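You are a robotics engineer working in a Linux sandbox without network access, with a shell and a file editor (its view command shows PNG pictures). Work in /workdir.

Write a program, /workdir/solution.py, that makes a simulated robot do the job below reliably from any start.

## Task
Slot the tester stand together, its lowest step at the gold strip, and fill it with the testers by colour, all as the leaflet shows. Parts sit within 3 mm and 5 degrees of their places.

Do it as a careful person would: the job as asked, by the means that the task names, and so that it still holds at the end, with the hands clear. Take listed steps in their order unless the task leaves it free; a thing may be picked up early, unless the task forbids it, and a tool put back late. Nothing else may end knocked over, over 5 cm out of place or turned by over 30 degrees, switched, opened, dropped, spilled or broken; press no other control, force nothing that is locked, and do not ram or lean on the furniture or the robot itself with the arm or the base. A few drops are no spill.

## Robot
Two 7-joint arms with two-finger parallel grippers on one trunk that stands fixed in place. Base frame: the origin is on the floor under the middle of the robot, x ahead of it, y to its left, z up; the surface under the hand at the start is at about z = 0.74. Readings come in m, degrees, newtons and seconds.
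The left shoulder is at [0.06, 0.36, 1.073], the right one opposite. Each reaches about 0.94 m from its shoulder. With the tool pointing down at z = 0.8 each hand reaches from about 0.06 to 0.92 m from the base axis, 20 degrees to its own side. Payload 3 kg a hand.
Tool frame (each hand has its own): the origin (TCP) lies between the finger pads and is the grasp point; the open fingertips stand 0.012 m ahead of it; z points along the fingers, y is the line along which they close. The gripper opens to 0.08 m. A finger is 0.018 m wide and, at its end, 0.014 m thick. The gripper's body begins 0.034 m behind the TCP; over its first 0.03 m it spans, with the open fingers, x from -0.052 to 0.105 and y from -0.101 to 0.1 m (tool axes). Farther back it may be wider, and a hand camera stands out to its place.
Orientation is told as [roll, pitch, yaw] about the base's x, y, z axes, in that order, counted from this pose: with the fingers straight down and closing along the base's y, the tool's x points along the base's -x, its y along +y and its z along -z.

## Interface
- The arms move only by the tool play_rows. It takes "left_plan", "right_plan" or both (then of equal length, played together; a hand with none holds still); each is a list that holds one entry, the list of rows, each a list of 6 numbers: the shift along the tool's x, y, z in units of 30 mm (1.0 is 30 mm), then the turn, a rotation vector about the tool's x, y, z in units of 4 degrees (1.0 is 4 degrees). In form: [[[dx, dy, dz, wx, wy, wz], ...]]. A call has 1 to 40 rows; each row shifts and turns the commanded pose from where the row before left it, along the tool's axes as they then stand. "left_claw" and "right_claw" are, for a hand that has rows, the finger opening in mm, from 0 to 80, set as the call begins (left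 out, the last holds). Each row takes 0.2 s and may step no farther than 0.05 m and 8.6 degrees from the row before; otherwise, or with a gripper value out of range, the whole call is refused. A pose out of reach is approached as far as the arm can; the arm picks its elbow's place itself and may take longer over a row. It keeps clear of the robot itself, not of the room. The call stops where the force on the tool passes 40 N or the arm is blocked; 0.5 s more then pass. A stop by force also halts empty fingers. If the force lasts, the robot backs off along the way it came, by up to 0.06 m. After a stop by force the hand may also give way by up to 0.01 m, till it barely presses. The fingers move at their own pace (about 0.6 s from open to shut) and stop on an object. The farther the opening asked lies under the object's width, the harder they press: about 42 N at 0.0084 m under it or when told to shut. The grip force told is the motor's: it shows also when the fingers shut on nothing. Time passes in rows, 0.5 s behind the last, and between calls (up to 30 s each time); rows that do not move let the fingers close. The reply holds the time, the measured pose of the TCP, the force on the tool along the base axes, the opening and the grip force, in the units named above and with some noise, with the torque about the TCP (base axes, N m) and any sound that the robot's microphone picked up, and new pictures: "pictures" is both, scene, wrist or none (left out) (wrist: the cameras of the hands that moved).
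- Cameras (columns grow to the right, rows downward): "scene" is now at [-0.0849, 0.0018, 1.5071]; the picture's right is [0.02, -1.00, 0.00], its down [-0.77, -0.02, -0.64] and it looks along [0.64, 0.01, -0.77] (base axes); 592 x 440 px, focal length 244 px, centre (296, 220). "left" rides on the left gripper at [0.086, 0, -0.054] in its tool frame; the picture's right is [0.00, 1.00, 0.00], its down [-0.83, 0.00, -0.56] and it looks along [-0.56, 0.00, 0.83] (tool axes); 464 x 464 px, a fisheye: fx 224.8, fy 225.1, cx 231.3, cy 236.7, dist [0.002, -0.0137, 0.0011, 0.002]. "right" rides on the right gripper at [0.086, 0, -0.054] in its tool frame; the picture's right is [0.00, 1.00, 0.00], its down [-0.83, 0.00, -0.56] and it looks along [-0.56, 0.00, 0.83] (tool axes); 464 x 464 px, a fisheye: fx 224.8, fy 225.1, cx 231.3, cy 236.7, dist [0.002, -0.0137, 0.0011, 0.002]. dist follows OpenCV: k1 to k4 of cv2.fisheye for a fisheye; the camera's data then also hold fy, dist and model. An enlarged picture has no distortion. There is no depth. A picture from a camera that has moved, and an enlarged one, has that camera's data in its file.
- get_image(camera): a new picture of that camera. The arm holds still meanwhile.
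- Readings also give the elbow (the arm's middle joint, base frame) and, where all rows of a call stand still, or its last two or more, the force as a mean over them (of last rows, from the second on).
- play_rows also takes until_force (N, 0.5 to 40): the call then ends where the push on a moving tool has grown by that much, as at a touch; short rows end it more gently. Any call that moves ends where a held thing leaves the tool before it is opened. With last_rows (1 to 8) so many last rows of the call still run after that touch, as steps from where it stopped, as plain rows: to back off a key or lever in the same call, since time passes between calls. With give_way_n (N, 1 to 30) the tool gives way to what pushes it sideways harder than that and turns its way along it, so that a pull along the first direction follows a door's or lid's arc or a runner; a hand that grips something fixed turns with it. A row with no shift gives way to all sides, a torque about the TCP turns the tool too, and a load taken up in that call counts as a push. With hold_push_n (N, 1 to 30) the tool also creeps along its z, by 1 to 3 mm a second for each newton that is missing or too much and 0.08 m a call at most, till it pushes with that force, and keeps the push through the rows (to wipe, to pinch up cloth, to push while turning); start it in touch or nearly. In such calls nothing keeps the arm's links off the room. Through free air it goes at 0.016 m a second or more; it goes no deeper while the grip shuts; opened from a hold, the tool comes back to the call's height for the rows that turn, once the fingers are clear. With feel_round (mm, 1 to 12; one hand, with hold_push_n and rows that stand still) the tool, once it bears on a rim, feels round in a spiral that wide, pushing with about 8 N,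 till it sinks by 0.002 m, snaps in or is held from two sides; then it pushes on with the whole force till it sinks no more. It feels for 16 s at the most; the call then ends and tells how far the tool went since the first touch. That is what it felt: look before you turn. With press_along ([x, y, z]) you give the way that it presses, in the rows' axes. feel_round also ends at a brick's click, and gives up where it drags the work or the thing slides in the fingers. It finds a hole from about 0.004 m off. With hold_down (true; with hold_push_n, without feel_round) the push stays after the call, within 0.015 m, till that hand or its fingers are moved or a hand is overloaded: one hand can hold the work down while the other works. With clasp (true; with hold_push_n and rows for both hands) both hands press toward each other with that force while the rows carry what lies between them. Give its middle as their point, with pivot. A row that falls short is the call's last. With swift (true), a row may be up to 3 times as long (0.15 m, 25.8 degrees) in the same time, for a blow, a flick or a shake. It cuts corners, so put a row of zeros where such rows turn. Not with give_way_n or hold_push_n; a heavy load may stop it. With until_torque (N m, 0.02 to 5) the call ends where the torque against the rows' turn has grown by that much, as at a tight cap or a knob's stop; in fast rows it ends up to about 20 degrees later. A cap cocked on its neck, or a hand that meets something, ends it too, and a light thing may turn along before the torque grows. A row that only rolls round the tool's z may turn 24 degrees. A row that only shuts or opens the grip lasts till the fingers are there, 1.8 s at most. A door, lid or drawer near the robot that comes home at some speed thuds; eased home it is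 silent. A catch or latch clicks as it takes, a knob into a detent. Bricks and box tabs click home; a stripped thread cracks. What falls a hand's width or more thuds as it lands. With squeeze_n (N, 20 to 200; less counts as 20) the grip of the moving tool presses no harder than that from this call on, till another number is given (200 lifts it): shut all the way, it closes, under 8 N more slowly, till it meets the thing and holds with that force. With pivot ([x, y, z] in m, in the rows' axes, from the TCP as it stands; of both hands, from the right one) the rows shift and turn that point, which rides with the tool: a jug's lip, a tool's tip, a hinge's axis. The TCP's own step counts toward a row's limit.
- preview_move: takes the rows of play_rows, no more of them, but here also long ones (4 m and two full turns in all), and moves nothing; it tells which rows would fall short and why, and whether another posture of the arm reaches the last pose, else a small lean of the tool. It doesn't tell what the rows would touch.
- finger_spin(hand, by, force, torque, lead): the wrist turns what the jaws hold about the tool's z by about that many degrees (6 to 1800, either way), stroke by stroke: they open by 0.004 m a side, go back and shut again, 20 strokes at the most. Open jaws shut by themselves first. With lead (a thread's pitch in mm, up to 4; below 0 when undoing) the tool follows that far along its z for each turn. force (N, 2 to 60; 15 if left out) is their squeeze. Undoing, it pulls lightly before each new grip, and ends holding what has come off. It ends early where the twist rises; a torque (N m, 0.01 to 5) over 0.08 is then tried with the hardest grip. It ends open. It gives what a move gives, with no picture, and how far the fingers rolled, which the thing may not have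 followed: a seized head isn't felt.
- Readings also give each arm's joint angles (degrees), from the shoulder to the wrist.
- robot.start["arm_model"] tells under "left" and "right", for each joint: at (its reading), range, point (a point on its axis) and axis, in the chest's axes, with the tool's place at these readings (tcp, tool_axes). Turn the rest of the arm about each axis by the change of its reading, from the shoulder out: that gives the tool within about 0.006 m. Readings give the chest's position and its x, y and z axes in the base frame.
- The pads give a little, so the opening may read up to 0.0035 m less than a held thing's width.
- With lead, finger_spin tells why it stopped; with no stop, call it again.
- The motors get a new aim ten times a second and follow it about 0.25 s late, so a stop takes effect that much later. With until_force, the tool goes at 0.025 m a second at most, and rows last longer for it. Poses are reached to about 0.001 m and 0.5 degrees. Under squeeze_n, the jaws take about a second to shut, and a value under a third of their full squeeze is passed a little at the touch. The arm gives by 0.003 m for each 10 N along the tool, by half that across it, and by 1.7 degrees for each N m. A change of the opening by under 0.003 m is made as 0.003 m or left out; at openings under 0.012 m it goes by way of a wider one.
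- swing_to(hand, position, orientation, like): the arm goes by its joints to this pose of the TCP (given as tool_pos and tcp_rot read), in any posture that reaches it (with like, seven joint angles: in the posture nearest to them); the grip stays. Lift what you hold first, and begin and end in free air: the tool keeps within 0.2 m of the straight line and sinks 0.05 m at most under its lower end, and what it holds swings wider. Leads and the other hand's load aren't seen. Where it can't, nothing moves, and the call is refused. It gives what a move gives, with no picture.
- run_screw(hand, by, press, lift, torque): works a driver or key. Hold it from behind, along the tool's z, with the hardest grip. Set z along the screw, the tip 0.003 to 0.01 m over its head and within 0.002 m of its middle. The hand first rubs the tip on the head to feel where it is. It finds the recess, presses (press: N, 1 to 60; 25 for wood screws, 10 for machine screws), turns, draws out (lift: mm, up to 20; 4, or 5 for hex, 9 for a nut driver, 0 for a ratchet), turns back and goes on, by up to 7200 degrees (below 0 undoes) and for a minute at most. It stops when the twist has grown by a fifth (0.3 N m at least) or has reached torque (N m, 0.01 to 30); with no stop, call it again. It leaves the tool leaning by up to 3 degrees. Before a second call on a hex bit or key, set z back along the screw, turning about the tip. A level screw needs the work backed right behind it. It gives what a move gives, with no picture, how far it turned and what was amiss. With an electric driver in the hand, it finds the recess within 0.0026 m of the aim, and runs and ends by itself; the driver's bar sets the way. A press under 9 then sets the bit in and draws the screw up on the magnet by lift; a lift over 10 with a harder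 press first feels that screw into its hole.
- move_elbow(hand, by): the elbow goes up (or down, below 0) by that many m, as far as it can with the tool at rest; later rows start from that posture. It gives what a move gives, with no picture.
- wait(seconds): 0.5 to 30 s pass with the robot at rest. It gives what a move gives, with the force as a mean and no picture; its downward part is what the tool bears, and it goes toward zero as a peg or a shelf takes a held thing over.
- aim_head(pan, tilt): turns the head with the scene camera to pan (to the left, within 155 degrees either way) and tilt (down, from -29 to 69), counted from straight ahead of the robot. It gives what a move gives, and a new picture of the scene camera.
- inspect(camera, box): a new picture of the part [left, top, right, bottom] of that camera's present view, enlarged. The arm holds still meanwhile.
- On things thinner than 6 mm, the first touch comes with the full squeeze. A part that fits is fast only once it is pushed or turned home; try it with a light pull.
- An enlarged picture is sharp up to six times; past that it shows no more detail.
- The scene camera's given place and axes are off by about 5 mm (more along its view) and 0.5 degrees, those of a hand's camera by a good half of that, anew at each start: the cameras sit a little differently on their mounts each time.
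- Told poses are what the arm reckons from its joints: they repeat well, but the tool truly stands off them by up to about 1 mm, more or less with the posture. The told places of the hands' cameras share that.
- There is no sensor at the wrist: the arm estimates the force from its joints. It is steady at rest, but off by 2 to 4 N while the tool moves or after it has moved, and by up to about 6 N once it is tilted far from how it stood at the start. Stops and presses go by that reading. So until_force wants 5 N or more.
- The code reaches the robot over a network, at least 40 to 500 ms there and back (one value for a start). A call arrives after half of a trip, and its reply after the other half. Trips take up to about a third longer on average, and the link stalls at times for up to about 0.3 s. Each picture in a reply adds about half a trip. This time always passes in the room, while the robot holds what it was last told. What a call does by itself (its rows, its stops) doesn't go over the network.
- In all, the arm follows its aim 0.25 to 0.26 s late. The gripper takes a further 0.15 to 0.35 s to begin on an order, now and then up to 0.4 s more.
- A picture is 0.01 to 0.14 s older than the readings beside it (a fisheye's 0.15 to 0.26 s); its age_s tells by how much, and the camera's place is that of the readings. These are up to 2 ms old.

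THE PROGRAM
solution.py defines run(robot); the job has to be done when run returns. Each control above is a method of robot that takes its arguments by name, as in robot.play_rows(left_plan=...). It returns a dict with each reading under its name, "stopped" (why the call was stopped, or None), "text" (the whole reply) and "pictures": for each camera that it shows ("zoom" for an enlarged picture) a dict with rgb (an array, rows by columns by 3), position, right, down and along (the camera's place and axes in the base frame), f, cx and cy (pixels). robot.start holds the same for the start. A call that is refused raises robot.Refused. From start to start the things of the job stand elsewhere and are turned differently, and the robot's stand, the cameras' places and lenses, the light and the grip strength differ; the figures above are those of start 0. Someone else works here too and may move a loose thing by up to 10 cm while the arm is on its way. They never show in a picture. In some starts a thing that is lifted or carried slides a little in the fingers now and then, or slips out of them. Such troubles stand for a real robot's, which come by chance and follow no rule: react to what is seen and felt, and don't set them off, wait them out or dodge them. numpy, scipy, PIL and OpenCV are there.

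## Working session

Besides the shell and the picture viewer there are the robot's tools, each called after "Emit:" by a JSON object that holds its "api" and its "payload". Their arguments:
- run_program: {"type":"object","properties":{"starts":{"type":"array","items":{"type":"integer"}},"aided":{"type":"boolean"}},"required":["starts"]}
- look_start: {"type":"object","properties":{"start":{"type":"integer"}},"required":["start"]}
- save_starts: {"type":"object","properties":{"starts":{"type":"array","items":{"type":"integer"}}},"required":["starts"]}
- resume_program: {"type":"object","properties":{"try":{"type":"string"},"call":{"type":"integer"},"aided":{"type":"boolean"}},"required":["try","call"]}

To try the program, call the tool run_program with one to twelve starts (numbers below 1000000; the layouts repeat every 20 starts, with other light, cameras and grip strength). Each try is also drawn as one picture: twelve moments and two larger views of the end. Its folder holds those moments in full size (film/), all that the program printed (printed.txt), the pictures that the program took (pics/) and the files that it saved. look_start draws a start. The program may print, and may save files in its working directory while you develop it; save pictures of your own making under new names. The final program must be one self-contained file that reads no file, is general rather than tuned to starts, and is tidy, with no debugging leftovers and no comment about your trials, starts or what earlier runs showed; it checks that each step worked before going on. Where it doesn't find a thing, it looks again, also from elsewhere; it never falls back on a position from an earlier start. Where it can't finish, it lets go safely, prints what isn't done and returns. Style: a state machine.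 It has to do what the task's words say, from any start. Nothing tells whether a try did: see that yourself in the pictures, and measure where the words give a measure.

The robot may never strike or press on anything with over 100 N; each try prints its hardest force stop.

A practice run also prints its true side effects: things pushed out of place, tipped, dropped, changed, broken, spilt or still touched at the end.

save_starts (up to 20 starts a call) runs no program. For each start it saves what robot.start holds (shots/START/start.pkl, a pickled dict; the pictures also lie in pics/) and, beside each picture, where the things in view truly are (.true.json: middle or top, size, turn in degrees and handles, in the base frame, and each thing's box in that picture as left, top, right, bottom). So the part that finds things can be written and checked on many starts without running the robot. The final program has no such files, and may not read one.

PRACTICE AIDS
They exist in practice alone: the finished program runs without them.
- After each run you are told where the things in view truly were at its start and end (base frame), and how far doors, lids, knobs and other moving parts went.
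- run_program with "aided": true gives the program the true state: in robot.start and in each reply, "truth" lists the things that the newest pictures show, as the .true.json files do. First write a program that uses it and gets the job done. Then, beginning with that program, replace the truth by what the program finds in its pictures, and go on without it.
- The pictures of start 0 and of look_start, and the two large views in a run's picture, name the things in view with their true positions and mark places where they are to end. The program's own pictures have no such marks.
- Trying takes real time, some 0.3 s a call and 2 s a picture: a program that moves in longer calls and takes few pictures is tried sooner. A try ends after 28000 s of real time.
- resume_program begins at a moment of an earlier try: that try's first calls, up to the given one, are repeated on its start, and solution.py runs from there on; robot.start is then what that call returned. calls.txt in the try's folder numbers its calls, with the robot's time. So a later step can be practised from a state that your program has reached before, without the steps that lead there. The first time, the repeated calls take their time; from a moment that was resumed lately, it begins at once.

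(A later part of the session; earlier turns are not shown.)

View /workdir/tmp/m.jpg

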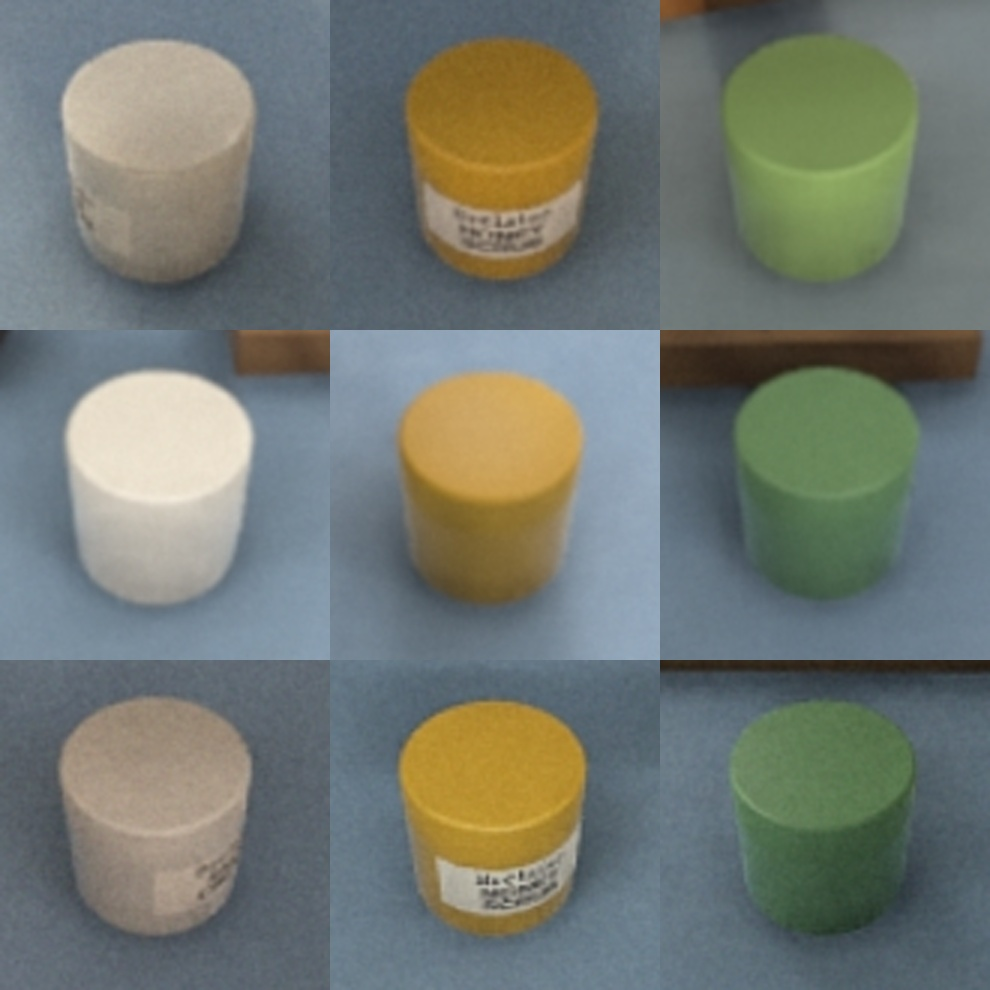

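```bash
cd /workdir; wc -l src/*.py; cat src/00_head.py src/10_shapes.py
```

```text
   99 src/00_head.py
  228 src/10_shapes.py
  239 src/20_vision.py
  134 src/25_finding.py
   85 src/30_kinematics.py
  122 src/40_arms.py
  228 src/50_world.py
  224 src/60_planning.py
  364 src/70_job.py
 1723 total
"""Slot the tester stand together and fill it with the testers, as its leaflet shows.

The job runs as a state machine (class Job). Things are found by their colours and then measured by
fitting their edges in the pictures; each one is measured again in the fingers and in its seat.
Lengths are in millimetres and angles in degrees; a pose is a 4 x 4 matrix in the base frame.
"""
from dataclasses import dataclass
from functools import cache, cached_property

import cv2
import numpy as np
from scipy.optimize import least_squares
from scipy.spatial import cKDTree
from scipy.spatial.transform import Rotation

TABLE_Z = 740.0


# ---------------------------------------------------------------------------------------------------
# Poses
# ---------------------------------------------------------------------------------------------------

def frame(position=(0, 0, 0), axes=None):
    pose = np.eye(4)
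    pose[:3, 3] = position
    if axes is not None:
        pose[:3, :3] = axes
    return pose


def shift(x=0.0, y=0.0, z=0.0):
    return frame((x, y, z))


def turn(x=0.0, y=0.0, z=0.0):
    """A turn by a rotation vector."""
    return frame(axes=Rotation.from_rotvec([x, y, z], degrees=True).as_matrix())


def nudge(change):
    """The pose for six numbers: a shift and a rotation vector."""
    return shift(*change[:3]) @ turn(*change[3:6])


def change_of(pose):
    """The six numbers of a pose; the reverse of nudge."""
    return np.r_[pose[:3, 3], Rotation.from_matrix(pose[:3, :3]).as_rotvec(degrees=True)]


def inverse(pose):
    return frame(-pose[:3, :3].T @ pose[:3, 3], pose[:3, :3].T)


def apply(pose, points):
    return np.asarray(points, float) @ pose[:3, :3].T + pose[:3, 3]


def yaw_of(pose):
    """How far a pose is turned about the vertical, judged by its y axis."""
    return np.degrees(np.arctan2(-pose[0, 1], pose[1, 1]))


def tilt_of(pose):
    return np.degrees(np.arccos(np.clip(pose[2, 2], -1, 1)))


def raised(pose, height):
    return shift(z=height) @ pose


def distance(a, b):
    return float(np.linalg.norm(a[:3, 3] - b[:3, 3]))


def angle_between(a, b):
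    return float(np.linalg.norm(change_of(inverse(a) @ b)[3:]))


def unit(vectors):
    vectors = np.asarray(vectors, float)
    return vectors / np.maximum(np.linalg.norm(vectors, axis=-1, keepdims=True), 1e-9)


def grid(*axes):
    return np.stack(np.meshgrid(*axes, indexing="ij"), -1).reshape(-1, len(axes))


def slab(x0, x1, y0, y1, z, step=22):
    return grid(*[np.linspace(a, b, int((b - a) / step) + 1) for a, b in ((x0, x1), (y0, y1))], [z])


def circle(radius, count=24, centre=(0, 0)):
    angles = np.arange(count) * 2 * np.pi / count
    return np.c_[np.cos(angles), np.sin(angles)] * radius + centre


def rectangle(x0, x1, y0, y1):
    return np.array([(x0, y0), (x1, y0), (x1, y1), (x0, y1)], float)


# ---------------------------------------------------------------------------------------------------
# Shapes: edges for the cameras, solids for hiding and for keeping clear
# ---------------------------------------------------------------------------------------------------

@dataclass
class Solid:
    """A box, its upright edges rounded by radius (a cylinder where it has no width of its own)."""
    pose: np.ndarray
    half: np.ndarray
    radius: float = 0.0

    def moved(self, pose):
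        return Solid(pose @ self.pose, self.half, self.radius)

    @property
    def extent(self):
        return self.half + (self.radius, self.radius, 0)

    def distance(self, points):
        excess = np.abs((points - self.pose[:3, 3]) @ self.pose[:3, :3]) - self.half
        x, y, z = excess[..., 0], excess[..., 1], excess[..., 2]
        side = np.hypot(np.maximum(x, 0), np.maximum(y, 0)) + np.minimum(np.maximum(x, y), 0) - self.radius
        return np.hypot(np.maximum(side, 0), np.maximum(z, 0)) + np.minimum(np.maximum(side, z), 0)

    def hides(self, eye, points, grow=0.0):
        """Which of the points lie behind this solid as seen from eye."""
        start = (eye - self.pose[:3, 3]) @ self.pose[:3, :3]
        ray = (points - eye) @ self.pose[:3, :3]
        ray = np.where(np.abs(ray) < 1e-9, 1e-9, ray)
        near, far = (-self.extent - grow - start) / ray, (self.extent + grow - start) / ray
        enter, leave = np.minimum(near, far).max(-1), np.maximum(near, far).min(-1)
        return (enter < leave) & (enter < 1) & (leave > 0)

    def skin(self, step):
        """Points all over the surface."""
        points = grid(*[np.linspace(-e, e, int(np.ceil(2 * e / step)) + 1) for e in self.extent])
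        points = points[(np.abs(points) > self.extent - 1e-6).any(1)]
        if self.radius:
            points[:, :2] *= np.minimum(1, self.radius / np.maximum(np.hypot(*points[:, :2].T), 1e-6))[:, None]
        return apply(self.pose, points)


def box(x0, x1, y0, y1, z0, z1):
    low, high = np.array([x0, y0, z0], float), np.array([x1, y1, z1], float)
    return Solid(frame((low + high) / 2), np.abs(high - low) / 2)


def cylinder(radius, z0, z1):
    return Solid(shift(z=(z0 + z1) / 2), np.array([0, 0, abs(z1 - z0) / 2]), radius)


def moved(solids, pose):
    return [solid.moved(pose) for solid in solids]


def clearance(points, solids):
    """The least distance from each set of points (last axis but one) to the solids."""
    least = np.full(points.shape[:-2], 200.0)
    low, high = points.reshape(-1, 3).min(0), points.reshape(-1, 3).max(0)
    for solid in solids:
        reach = np.abs(solid.pose[:3, :3]) @ solid.extent + 60
        if (solid.pose[:3, 3] > low - reach).all() and (solid.pose[:3, 3] < high + reach).all():
            least = np.minimum(least, solid.distance(points).min(-1))
    return least


class Shape:
    """A flat-faced part. Each edge sample is a point, a tangent and the normals of its two faces."""

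    def __init__(self, solids=()):
        self.solids = list(solids)
        self.samples = np.zeros((0, 4, 3))

    def line(self, a, b, face, other_face, step=4.0, least=1):
        a, b = np.array(a, float), np.array(b, float)
        count = max(least, int(np.linalg.norm(b - a) / step))
        shares = (np.arange(count) + 1) / (count + 1) if least > 1 else (np.arange(count) + 0.5) / count
        rows = [(a + share * (b - a), unit(b - a), face, other_face) for share in shares]
        self.samples = np.concatenate([self.samples, np.array(rows, float)])

    def prism(self, outline, low, high, upright=False):
        """An anticlockwise outline in x, y drawn out along z, or (upright) one in x, z drawn out along y."""
        order = [0, 2, 1] if upright else [0, 1, 2]
        outline = np.array(outline, float)
        sides = np.roll(outline, -1, 0) - outline
        normals = np.c_[unit(sides[:, ::-1] * (1, -1)), np.zeros(len(sides))][:, order]
        axis = np.eye(3)[2][order]
        for i, (corner, side) in enumerate(zip(outline, sides)):
            ends = [np.r_[corner, level][order] for level in (low, high)]
            self.line(*ends, normals[i - 1], normals[i], step=3.0, least=4)
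            if np.hypot(*side) > 4:
                for end, face in zip(ends, (-axis, axis)):
                    self.line(end, end + np.r_[side, 0][order], normals[i], face)
        return self

    def rim(self, outline, z, up=1):
        """The outline of an opening or an inlay in a level face."""
        for a, b in zip(outline, np.roll(outline, -1, 0)):
            self.line((*a, z), (*b, z), (0, 0, up), (0, 0, up), step=3.0)
        return self

    def add(self, other, pose):
        samples = other.samples @ pose[:3, :3].T
        samples[:, 0] += pose[:3, 3]
        self.samples = np.concatenate([self.samples, samples])
        self.solids += moved(other.solids, pose)
        return self

    def edges(self, eye):
        """Points and tangents of the edges that show from eye."""
        points, tangents = self.samples[:, 0], self.samples[:, 1]
        facing = np.einsum("nk,nfk->nf", unit(eye - points), self.samples[:, 2:])
        grazing = (facing.min(1) > 0) & (facing.min(1) < 0.06)
        seen = (facing.max(1) > 0.01) & ~grazing
        for solid in self.solids:
            seen &= ~solid.hides(eye, points + 0.3 * self.samples[:, 2:].sum(1), grow=-0.1)
        return points[seen], tangents[seen]

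    @cached_property
    def skin(self):
        return np.concatenate([solid.skin(10) for solid in self.solids])


class Turned(Shape):
    """A round part, by its outline of (radius, z) from the foot up; its colour changes at the heights in bands."""

    def __init__(self, outline, bands, solids):
        super().__init__(solids)
        self.outline, self.bands = np.array(outline, float), bands
        self.radius, self.height = self.outline.max(0)

    def edges(self, eye):
        corners, sides = self.outline[:-1], np.diff(self.outline, axis=0)
        bearing, span = np.arctan2(eye[1], eye[0]), np.hypot(*eye[:2])
        slant = sides[:, 1] * corners[:, 0] + sides[:, 0] * (eye[2] - corners[:, 1])
        limbs = np.arccos(np.clip(slant / np.maximum(sides[:, 1] * span, 1e-6), -1, 1))  # how far round each side shows
        samples = [(0, 0, 0, 0, 0, 0)]  # radius, z and angle, and the tangent outward, upward and round
        for index, (corner, side, limb) in enumerate(zip(corners, sides, limbs)):
            count = int(np.hypot(*side) / 2.5 + 0.3) * (0.2 < limb < np.pi - 0.2)
            samples += [(*(corner + side * (k + 0.5) / count), way * limb, *unit(side), 0) for k in range(count) for way in (-1, 1)]
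            first, last = sorted((limbs[index - 1], limb))
            first = 0.0 if corner[1] in self.bands else first
            count = int((last - first) * corner[0] / 1.5 + 0.5)
            samples += [(*corner, way * (first + (last - first) * (k + 0.5) / count), 0, 0, 1) for k in range(count) for way in (-1, 1)]
        radius, z, angle, outward, upward, around = np.array(samples[1:]).T
        cos, sin = np.cos(bearing + angle), np.sin(bearing + angle)
        points = np.c_[radius * cos, radius * sin, z]
        tangents = np.c_[outward * cos - around * sin, outward * sin + around * cos, upward]
        rays = points[:, None] + unit(eye - points)[:, None] * np.arange(1, 90, 1.5)[:, None]
        inside = np.interp(rays[..., 2], self.outline[:, 1], self.outline[:, 0]) - np.hypot(rays[..., 0], rays[..., 1])
        seen = inside.max(1) < 0.2
        return points[seen], tangents[seen]


CHAMFER = 1.5
CHEEK_X = 108.3  # how far each cheek stands from the stand's middle
STEPS = ((-73, 20), (-15, 52), (43, 84))  # middle and height of the cheek's steps


def tab(middle, width, foot, height):
    """The outline of a chamfered tab, from right to left."""
    right, left, top, ease = middle + width / 2, middle - width / 2, foot + height, CHAMFER
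    return [(right, foot), (right, top - ease), (right - ease, top), (left + ease, top), (left, top - ease), (left, foot)]


def notch(middle, width, mouth, depth):
    """The outline of a notch with a chamfered mouth, from right to left; it opens upward if depth > 0."""
    right, left, ease = middle + width / 2, middle - width / 2, np.sign(depth) * CHAMFER
    return [(right + CHAMFER, mouth), (right, mouth - ease), (right, mouth - depth),
            (left, mouth - depth), (left, mouth - ease), (left - CHAMFER, mouth)]


def make_cheek():
    """x runs from the low front to the post at the back; z = 0 is the shoulder above the tenon."""
    outline = [(-102, 0), (-80, 0), (-80, -12.5), (-78.5, -14), (78.5, -14), (80, -12.5), (80, 0), (102, 0), (102, 135)]
    outline += notch(87, 7, 135, 22) + [(72, 135)]
    solids = [box(-80, 80, -4.5, 4.5, -14, 0), box(72, 102, -4.5, 4.5, 0, 135)]
    for middle, height in STEPS[::-1]:
        outline += [(middle + 29, height)] + (notch(5, 7, height, 20) if height == 52 else [])
        outline += tab(middle, 20, height, 12) + [(middle - 29, height)]
        solids += [box(middle - 29, middle + 29, -4.5, 4.5, 0, height),
                   box(middle - 10, middle + 10, -4.5, 4.5, height, height + 11)]
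    return Shape(solids).prism(outline, -4.5, 4.5, upright=True)


def make_board(height, notch_depth):
    """The brace or the sign, standing on its notched edge."""
    outline = [(-125, 0)] + notch(-CHEEK_X, 10, 0, -notch_depth)[::-1] + notch(CHEEK_X, 10, 0, -notch_depth)[::-1]
    outline += [(125, 0), (125, height), (-125, height)]
    return Shape([box(-125, 125, -3, 3, 0, height)]).prism(outline, -3, 3, upright=True)


def make_shelf(pockets, radius):
    shape = Shape([box(-125, 125, -27, 27, 0, 12)]).prism(rectangle(-125, 125, -27, 27), 0, 12)
    for x in (-CHEEK_X, CHEEK_X):
        hole = rectangle(x - 5, x + 5, -10.5, 10.5)
        shape.rim(hole, 12).rim(hole, 0, up=-1)
    for x in pockets:
        shape.rim(circle(radius, 32, (x, 0)), 12)
    return shape


def make_plinth():
    """z = 0 is the top; the gold strip runs along the front, at -y."""
    shape = Shape([box(-135, 135, -112, 112, -26, 0)]).prism(rectangle(-135, 135, -112, 112), -26, 0)
    for x in (-CHEEK_X, CHEEK_X):
        shape.rim(rectangle(x - 5, x + 5, -75.5, 85.5), 0)
    shape.rim(rectangle(-90, 90, -110, -100), 0)
    x, y, z = shape.samples[:, 0].T
    shape.samples = shape.samples[(y > -111) | (abs(x) > 94) | (z < -1)]  # the strip outshines the edge beside it
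    return shape


BOTTLE_POCKETS, POT_POCKETS = (-75, -25, 25, 75), (-64.1, 0, 64.1)
PLINTH, CHEEK, BRACE, SIGN = make_plinth(), make_cheek(), make_board(40, 20), make_board(110, 14)
BOTTLE_SHELF, POT_SHELF = make_shelf(BOTTLE_POCKETS, 14.85), make_shelf(POT_POCKETS, 21)
BOTTLE = [(0, 0), (13.1, 0), (13.8, 0.7), (13.8, 51.5), (9.5, 57), (9.5, 58)]
SPRAY = Turned(BOTTLE + [(9.5, 69.2), (9.6, 87), (8.6, 88), (0, 88)], (58, 69.2), [cylinder(14, 0, 55), cylinder(9.5, 55, 88)])
DROPPER = Turned(BOTTLE + [(9.5, 70), (5.1, 70), (5.1, 77), (5.8, 84), (5.2, 88.3), (2.5, 89.2), (0, 89.2)], (58, 70),
                 [cylinder(14, 0, 55), cylinder(9.5, 55, 70), cylinder(6, 70, 89)])
POT = Turned([(0, 0), (18.7, 0), (20.2, 1.5), (20.2, 40), (19.2, 41), (0, 41)], (), [cylinder(20, 0, 41)])
RACK = Shape([box(-135, 135, -95, 95, -20, 0)]).prism(rectangle(-135, 135, -95, 95), -20, 0)
RACK_SLOTS = ((CHEEK, shift(y=75)), (CHEEK, shift(y=25)), (BRACE, shift(0, -25, -14)), (SIGN, shift(0, -75, -14)))

LEAFLET_FACE = turn(y=30)
LEAFLET = Shape([box(0, 195, -212, 212, 0, 4)])
LEAFLET.add(Shape([box(0, 4, -212, 212, 0, 304)]).prism(rectangle(0, 4, -212, 212), 0, 304), LEAFLET_FACE)
```

```bash
cd /workdir; cat src/20_vision.py src/25_finding.py
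```

```text
# ---------------------------------------------------------------------------------------------------
# Pictures
# ---------------------------------------------------------------------------------------------------

TABLE_RGB = np.array([116, 140, 165], np.float32) / 255
# Hue, saturation and brightness of each material, once a picture is balanced on the table's blue.
COLOURS = {
    "table": (210, 0.30, 0.60), "shade": (212, 0.30, 0.38), "wood": (39, 0.40, 0.68), "walnut": (23, 0.37, 0.32),
    "rack": (31, 0.48, 0.42), "sign": (110, 0.18, 0.20), "white": (60, 0.04, 0.80), "grey": (60, 0.04, 0.50),
    "yellow": (45, 0.69, 0.72), "green": (112, 0.32, 0.58), "pink": (340, 0.29, 0.72), "purple": (264, 0.44, 0.52),
    "teal": (178, 0.55, 0.52), "black": (220, 0.06, 0.21), "brown": (17, 0.52, 0.33), "red": (2, 0.63, 0.50),
    "orange": (28, 0.70, 0.72), "blue": (228, 0.55, 0.48),
}


def sample(image, pixels):
    """The image's values at an array of pixels with three axes; 0 outside."""
    pixels = np.clip(pixels, -1e4, 1e4).astype(np.float32)
    return cv2.remap(image, pixels[..., 0], pixels[..., 1], cv2.INTER_LINEAR)


class View:
    """A picture, with the pose of its camera and the solids of the hand that carries it."""

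    def __init__(self, picture, correction=np.eye(4), hand=()):
        self.rgb = np.asarray(picture["rgb"], np.float32) / 255
        axes = np.array([picture["right"], picture["down"], picture["along"]], float).T
        self.told = frame(np.array(picture["position"]) * 1000, Rotation.from_matrix(axes).as_matrix())
        self.pose = self.told @ correction
        self.focal = np.array([picture["f"], picture.get("fy", picture["f"])], float)
        self.centre = np.array([picture["cx"], picture["cy"]], float)
        self.distortion = picture["dist"] if picture.get("model") == "fisheye" else None
        self.size = np.array(self.rgb.shape[1::-1])
        self.hand = list(hand)

    @property
    def eye(self):
        return self.pose[:3, 3]

    def project(self, points):
        """Pixels of points that are given in the camera's axes."""
        if self.distortion is None:
            return self.centre + self.focal * points[..., :2] / np.maximum(points[..., 2:], 1e-3)
        radius = np.maximum(np.hypot(points[..., 0], points[..., 1]), 1e-9)
        angle = np.minimum(np.arctan2(radius, points[..., 2]), 1.5)
        bent = angle * (1 + sum(k * angle ** (2 * i + 2) for i, k in enumerate(self.distortion)))
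        return self.centre + self.focal * points[..., :2] * (bent / radius)[..., None]

    def pixels(self, points):
        return self.project(apply(inverse(self.pose), points))

    def contains(self, pixels, margin=3):
        inside = ((pixels > margin) & (pixels < self.size - 1 - margin)).all(-1)
        if self.distortion is not None:
            inside &= np.linalg.norm(pixels - self.centre, axis=-1) < self.size[0] / 2 + 14 - margin
        return inside

    def shows(self, points, blockers):
        """Which of the points are in sight."""
        seen = sample(self.free, self.pixels(points)[None])[0] > 0.99
        for solid in blockers:
            seen &= ~solid.hides(self.eye, points + unit(self.eye - points), grow=-0.2)
        return seen

    def share(self, materials):
        return sum(self.materials[name] for name in materials) * self.free

    @cached_property
    def free(self):
        """1 where the picture shows the room, 0 where it shows the hand or nothing."""
        mask = self.contains(grid(*map(np.arange, self.size)), 0).reshape(self.size).T.astype(np.uint8).copy()
        for solid in self.hand:
            points = solid.skin(8)
            for piece in np.array_split(points[np.argsort(self.pixels(points)[:, 0])], 1 + len(points) // 150):
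                cv2.fillConvexPoly(mask, cv2.convexHull(self.pixels(piece).round().astype(np.int32)), 0)
        return cv2.erode(mask, np.ones((7, 7), np.uint8)).astype(np.float32)

    @cached_property
    def gradient(self):
        """The change of each colour along x and y, as a share of the brightness round about."""
        smooth, level = (cv2.GaussianBlur(self.rgb, (0, 0), blur) for blur in (0.8, 6))
        return [cv2.Sobel(smooth, cv2.CV_32F, dx, 1 - dx, scale=1 / 8) / (level + 0.12) for dx in (1, 0)]

    @cached_property
    def balanced(self):
        """The picture scaled so that the table has its own blue."""
        pixels = self.pixels(grid(np.arange(300, 800, 8), np.arange(-550, 550, 8), [TABLE_Z]))[None]
        seen = sample(self.rgb, pixels)[sample(self.free, pixels) > 0.99]
        blueness = (seen[:, 2] - seen[:, 0]) / (seen.sum(1) + 0.1)
        if len(seen) < 30:
            return self.rgb
        table = seen[blueness > np.percentile(blueness, 90) - 0.045]
        return cv2.GaussianBlur(self.rgb, (0, 0), 0.6) * TABLE_RGB / np.median(table, 0)

    @cached_property
    def materials(self):
        """For each material, how likely each pixel shows it."""
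        hue, saturation, brightness = cv2.split(cv2.cvtColor(self.balanced.astype(np.float32), cv2.COLOR_RGB2HSV))
        hue, brightness = np.radians(hue), np.log(brightness + 0.04)
        likely = {}
        for name, (h, s, v) in COLOURS.items():
            off_hue = 2 * saturation * s * (1 - np.cos(hue - np.float32(np.radians(h)))) / 0.055 ** 2
            off_rest = ((saturation - s) / (0.05 + 0.1 * s)) ** 2 + ((brightness - np.float32(np.log(v + 0.04))) / 0.24) ** 2
            likely[name] = (1 + (off_hue + off_rest) / 8) ** -5
        total = sum(likely.values()) + 0.002
        return {name: (value / total).astype(np.float32) for name, value in likely.items()}


# ---------------------------------------------------------------------------------------------------
# Measuring things, by their edges
# ---------------------------------------------------------------------------------------------------

@dataclass
class Fit:
    pose: np.ndarray
    quality: float  # the share of the expected edges that the pictures show
    count: int      # how many edge samples were expected
    shown: float = 1.0  # their share of those that would show if nothing hid them

    def beats(self, other):
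        """Whether this fit is clearly the better one."""
        return self.quality > other.quality + 0.1 and self.quality * self.count > 1.15 * other.quality * other.count


def edge_profiles(view, pixels, normals, reach):
    """The strength (0 to 1) of edges found across each expected edge, and their exact offsets."""
    offsets = np.arange(-reach - 1, reach + 2)
    line = pixels[:, None] + offsets[:, None] * normals[:, None]
    tangents = normals[:, ::-1] * (1, -1)
    gx, gy = (sum(sample(part, line + along * tangents[:, None]) for along in (-1.5, 0, 1.5)) / 3 for part in view.gradient)
    across, along = (np.linalg.norm(gx * way[:, :1, None] + gy * way[:, 1:, None], axis=-1) for way in (normals, tangents))
    before, here, after = across[:, :-2], across[:, 1:-1], across[:, 2:]
    clean = np.maximum(here - 1.5 * along[:, 1:-1], 0) ** 2
    strength = clean / (clean + 0.025 ** 2) * (here > before) * (here >= after) * view.contains(line[:, 1:-1])
    return strength, offsets[1:-1] + 0.5 * (after - before) / np.maximum(2 * here - before - after, 1e-9)


def gather_edges(shape, views, placing, guess, spread, blockers):
    """For the shape's edges in sight: how they move with each unknown, and the edges found near them."""
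    found = []
    for view in views:
        to_camera = placing(guess, view)
        points, tangents = shape.edges(inverse(to_camera)[:3, 3])
        pixels = view.project(apply(to_camera, points))
        ways = view.project(apply(to_camera, points + 0.1 * tangents)) - pixels
        lengths = np.linalg.norm(ways, axis=1)
        seen = view.contains(pixels) & (lengths * np.linalg.norm(apply(to_camera, points), axis=1) > 0.02 * view.focal[0])
        in_room = apply(view.pose @ to_camera, points)
        for solid in list(blockers) + view.hand:
            seen &= ~solid.hides(view.eye, in_room + 1.0 * unit(view.eye - in_room), grow=-0.2)
        if seen.any():
            points, pixels, normals = points[seen], pixels[seen], unit(ways[seen, ::-1] * (1, -1))
            slopes = [((view.project(apply(placing(guess + 0.01 * step, view), points)) - pixels) * normals).sum(1) * 100
                      for step in np.eye(len(guess))]
            found.append((view, pixels, normals, np.array(slopes).T))
    if not found:
        return None
    slopes = np.concatenate([item[3] for item in found])
    reach = int(np.clip(2.2 * np.percentile(np.linalg.norm(slopes * spread, axis=1), 85), 5, 60))
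    profiles = [edge_profiles(view, pixels, normals, reach) for view, pixels, normals, _ in found]
    return slopes, np.concatenate([p[0] for p in profiles]), np.concatenate([p[1] for p in profiles])


def best_jump(slopes, strength, spread, guess, prior):
    """The change of the unknowns that lays most expected edges on found ones, by narrowing random trials."""
    random = np.random.default_rng(0)
    chosen = random.permutation(len(slopes))[:450]
    slopes, strength, reach = slopes[chosen], strength[chosen].astype(np.float32), strength.shape[1] // 2
    width = max(1.0, 0.2 * np.median(np.linalg.norm(slopes * spread, axis=1)))
    seeds, scatter = np.zeros((1, len(spread))), spread
    for _ in range(5):
        trials = seeds[random.integers(len(seeds), size=2500)] + random.normal(size=(2500, len(spread))) * scatter
        trials = np.concatenate([seeds, trials])
        padded = np.pad(strength, ((0, 0), (int(3 * width) + 2,) * 2))
        near = np.max([np.roll(padded, k, 1) * np.exp(-0.5 * (k / width) ** 2)
                       for k in range(-int(2.5 * width), int(2.5 * width) + 1)], 0)
        columns = np.clip((trials @ slopes.T + reach + int(3 * width) + 2.5).astype(int), 0, near.shape[1] - 1)
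        scores = near[np.arange(len(slopes)), columns].mean(1) - 0.002 * (((guess + trials) / prior) ** 2).sum(1)
        seeds = trials[np.argsort(-scores)[:25]]
        scatter, width = scatter * 0.45, max(0.9, width * 0.7)
    return seeds[0]


def fit_edges(shape, views, placing, prior, blockers=(), jumps=2):
    """Fit unknowns, expected near 0 within prior, where placing(unknowns, view) puts the shape in a camera."""
    prior = np.maximum(np.array(prior, float), 1e-4)
    guess = np.zeros(len(prior))
    for share in [1, 0.4, 0.4][:jumps] + [0, 0]:
        edges = gather_edges(shape, views, placing, guess, prior * share, blockers)
        if edges is None or len(edges[0]) < 12:
            return guess, 0.0, 0
        slopes, strength, offsets = edges
        change = best_jump(slopes, strength, prior * share, guess, prior) if share else np.zeros(len(prior))
        for width in (1.5, 1.0, 0.8, 0.7, 0.7):
            misses = offsets - (slopes @ change)[:, None]
            match = strength * np.exp(-0.5 * (misses / width) ** 2)
            weights, misses = match.max(1), misses[np.arange(len(match)), match.argmax(1)]
            weighted = slopes.T * weights * min(1, 400 / len(weights))  # samples along an edge err alike
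            change += np.linalg.solve(weighted @ slopes + np.diag(prior ** -2.0),
                                      weighted @ misses - (guess + change) / prior ** 2)
        guess, matched = guess + change, (np.abs(misses) < 1.0) & (weights > 0.15)
    telling = slopes[:, :2] ** 2 + 1e-9  # a shape that is off along one way still matches the edges that run that way
    return guess, float(min(matched.mean(), 0.2 + (matched @ telling / telling.sum(0)).min())), len(matched)


def fit_pose(shape, views, pose, prior, blockers=(), pivot=np.eye(4), jumps=2):
    """Measure a thing expected at pose; prior tells how far it may be off along and about the pivot's axes."""
    def placed(change):
        return pose @ pivot @ nudge(change) @ inverse(pivot)

    change, quality, count = fit_edges(shape, views, lambda change, view: inverse(view.pose) @ placed(change),
                                       prior, blockers, jumps)
    unhidden = max(len(shape.edges(apply(inverse(placed(change)), view.eye))[0]) for view in views)
    return Fit(placed(change), quality, count, count / max(unhidden, 1))


def fit_camera(shots, plinth, camera_prior, play, blockers):
    """Correct a camera by its shots of the plinth, each a list of views from one place; the plinth may be off by play.

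    Sets the views right, and gives the camera's correction and the plinth's fit.
    """
    def placing(change, view):
        return inverse(view.told @ nudge(change[:6])) @ plinth @ nudge(change[6:])

    def misses(change):
        return np.r_[np.ravel([apply(placing(change, shot[0]), corners) - there for shot, there in zip(shots, seen)]),
                     change / prior]

    prior = np.array([*camera_prior, play, play, 0.5, 1e-3, 1e-3, play / 4])
    corners, views = slab(-135, 135, -112, 112, 0, 200), sum(shots, [])
    seen = [apply(inverse(shot[0].pose) @ fit_pose(PLINTH, shot, plinth, (10, 10, 5, 0.4, 0.4, 1.5), blockers, jumps=3).pose,
                  corners) for shot in shots]
    rough = least_squares(misses, np.zeros(12), x_scale=prior).x
    fine, quality, count = fit_edges(PLINTH, views, lambda change, view: placing(rough + change, view), prior, blockers, jumps=0)
    change = rough + fine
    for view in views:
        view.pose = view.told @ nudge(change[:6])
    return nudge(change[:6]), Fit(plinth @ nudge(change[6:] * (1, 1, 0, 0, 0, 1)), quality, count)

# ---------------------------------------------------------------------------------------------------
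# Finding things, by colour first
# ---------------------------------------------------------------------------------------------------

CELL = 4.0


@dataclass
class Looks:
    """How a thing shows on the table: patches of (materials, weight, points) that count for or against it."""
    shape: Shape
    rest: np.ndarray  # the shape's pose over its spot on the table
    yaws: range
    patches: list

    def __post_init__(self):
        self.patches = [(names.split(), weight, np.array(points, float)) for names, weight, points in self.patches]

    def matches(self, view, area, count):
        """The spots within the area, a convex outline, where the patches suit a picture best."""
        rim = int(max(np.hypot(*points[:, :2].T).max() for _, _, points in self.patches) / CELL) + 2
        xs, ys = (np.arange(low - rim * CELL, high + rim * CELL, CELL) for low, high in zip(area.min(0), area.max(0)))
        rows, columns = len(xs) - 2 * rim, len(ys) - 2 * rim
        scores = np.zeros((len(self.yaws), rows, columns), np.float32)
        for materials, weight, points in self.patches:
            for z in np.unique(points[:, 2]):
                pixels = view.pixels(grid(xs, ys, [TABLE_Z + z])).reshape(len(xs), len(ys), 2)
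                layer = sample(view.share(materials), pixels) * np.float32(weight / len(points))
                for score, yaw in zip(scores, self.yaws):
                    for i, j in (apply(turn(z=yaw), points[points[:, 2] == z])[:, :2] / CELL).round().astype(int) + rim:
                        score += layer[i:i + rows, j:j + columns]
        inside = cv2.fillConvexPoly(np.zeros_like(scores[0]), ((area - area.min(0))[:, ::-1] / CELL).astype(np.int32), 1)
        best, best_yaw = scores.max(0) * inside, scores.argmax(0)
        for _ in range(count):
            i, j = np.unravel_index(best.argmax(), best.shape)
            if best[i, j] > 0.2:
                yield shift(xs[i + rim], ys[j + rim], TABLE_Z) @ turn(z=self.yaws[best_yaw[i, j]])
            cv2.circle(best, (int(j), int(i)), int(30 / CELL), -1, -1)

    def score(self, views, spot, blockers):
        """How well the patches suit all the pictures, leaving out what is hidden."""
        total = 0.0
        for materials, weight, points in self.patches:
            points = apply(spot, points)
            shares = np.concatenate([sample(view.share(materials), view.pixels(points)[None])[0][view.shows(points, blockers)]
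                                     for view in views])
            total += weight * shares.sum() / max(len(shares), 0.5 * len(points))
        return total

    def find(self, views, blockers, area, count=3):
        """All likely places, the best first, as (merit, pose); none of them overlaps a blocker."""
        spots, found = [spot for view in views for spot in self.matches(view, area, count)], []
        scored = sorted(((self.score(views, spot, blockers), spot) for spot in spots), key=lambda item: -item[0])
        for score, spot in scored:
            skin = apply(spot @ self.rest, self.shape.skin)
            known = any(np.linalg.norm((spot @ self.rest - pose)[:3, 3]) < 20 for _, pose in found)
            if score > 0.25 and not known and np.mean(clearance(skin[:, None], blockers) < 1) < 0.15:
                fit = fit_pose(self.shape, views, spot @ self.rest, (5, 5, 0, 0, 0, 2.5 * (len(self.yaws) > 1)), blockers,
                               pivot=inverse(self.rest))
                found.append((score * fit.quality * min(1, 0.4 + fit.shown), fit.pose))
        return sorted(found, key=lambda item: -item[0])


def border(x, y, z):
    points = slab(-x, x, -y, y, z)
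    return points[(np.abs(points[:, :2]) > (x - 1, y - 1)).any(1)]


def rings(radius, heights, count=6):
    return [(*point, z) for z in heights for point in circle(radius, count)]


def shelf_looks(shape):
    rails = np.r_[slab(-120, 120, -22, -22, 12, 16), slab(-120, 120, 22, 22, 12, 16), slab(-100, 100, 0, 0, 12)]
    return Looks(shape, np.eye(4), range(-90, 90, 4), [("wood yellow", 1, rails), ("wood yellow", -0.7, border(134, 36, 12))])


def tester_looks(shape, materials):
    if shape is POT:
        inside, around = rings(13, (20, 40)) + rings(5, (40,)), rings(34, (20, 40), 10)
    else:
        inside, around = rings(7, (8, 48)) + rings(2, (76, 83)), rings(27, (8, 48, 83), 8)
    return Looks(shape, np.eye(4), range(1), [(materials, 1.2, inside), (materials, -1, around)])


def loaded_rack():
    shape = Shape().add(RACK, np.eye(4))
    for part, slot in RACK_SLOTS:
        shape.add(part, slot)
    return shape


PLINTH_LOOKS = Looks(PLINTH, shift(z=26), range(-180, 180, 5), [
    ("walnut brown", 0.7, slab(-125, 125, -85, 102, 26, 30)), ("walnut brown", -0.6, border(150, 127, 26)),
    ("yellow wood orange", 0.4, slab(-80, 80, -105, -105, 26))])
RACK_LOOKS = Looks(loaded_rack(), shift(z=20), range(-180, 180, 5), [
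    ("sign black", 0.6, grid(range(-115, 116, 23), [-75], [35, 60, 108])),
    ("rack wood walnut", 0.5, slab(-125, 125, -50, 85, 20, 30)), ("table shade", -0.5, border(127, 87, 20)),
    ("sign black", -0.6, grid([-140, 140], [-75], [35, 60, 108]))])
LEAFLET_LOOKS = Looks(LEAFLET, np.eye(4), range(-30, 31, 5), [
    ("white grey", 0.6, apply(LEAFLET_FACE, np.r_[grid([0], range(-200, 201, 25), [8]), grid([0], [-205, 205], [30, 60, 90])])),
    ("white grey", -0.6, slab(-14, -14, -200, 200, 0)), ("table shade", 0.2, grid([-10, 10, 30], [-235, 235], [0])),
    ("table shade", -1, apply(LEAFLET_FACE, grid([0], range(-200, 201, 40), [30, 90]))),
    ("walnut brown wood rack sign", 0.5, apply(LEAFLET_FACE, grid([0], range(-180, -39, 20), [45, 60, 75])))])


def shelf_kind(views, pose):
    """The shelf whose pockets suit the pictures best."""
    def quality(pockets, radius):
        rims = Shape()
        for x in pockets:
            rims.rim(circle(radius, 32, (x, 0)), 12)
        return fit_pose(rims, views, pose, (1, 1, 0, 0, 0, 0), jumps=0).quality

    return POT_SHELF if quality(POT_POCKETS, 21) > quality(BOTTLE_POCKETS, 14.85) else BOTTLE_SHELF


def table_outline(view):
    """The convex outline of the table's top; seen at two levels, so that its side faces are left out."""
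    xs, ys = np.arange(100, 1100, CELL), np.arange(-850, 850, CELL)
    levels = [grid(xs, ys, [z]).reshape(len(xs), len(ys), 3) for z in (TABLE_Z, TABLE_Z - 30)]
    outlines = []
    for points in levels:
        blue = sample(view.share(["table", "shade"]), view.pixels(points)) > 0.6
        wide = cv2.morphologyEx(blue.astype(np.uint8), cv2.MORPH_OPEN, np.ones((9, 9), np.uint8))
        outlines.append(cv2.convexHull(points[wide > 0][:, :2].astype(np.float32)))
    return overlap(*outlines)


def overlap(outline, other):
    """The outline of what two convex outlines have in common."""
    corners = cv2.intersectConvexConvex(np.float32(outline), np.float32(other))[1]
    return np.float32(outline) if corners is None else corners[:, 0]
```

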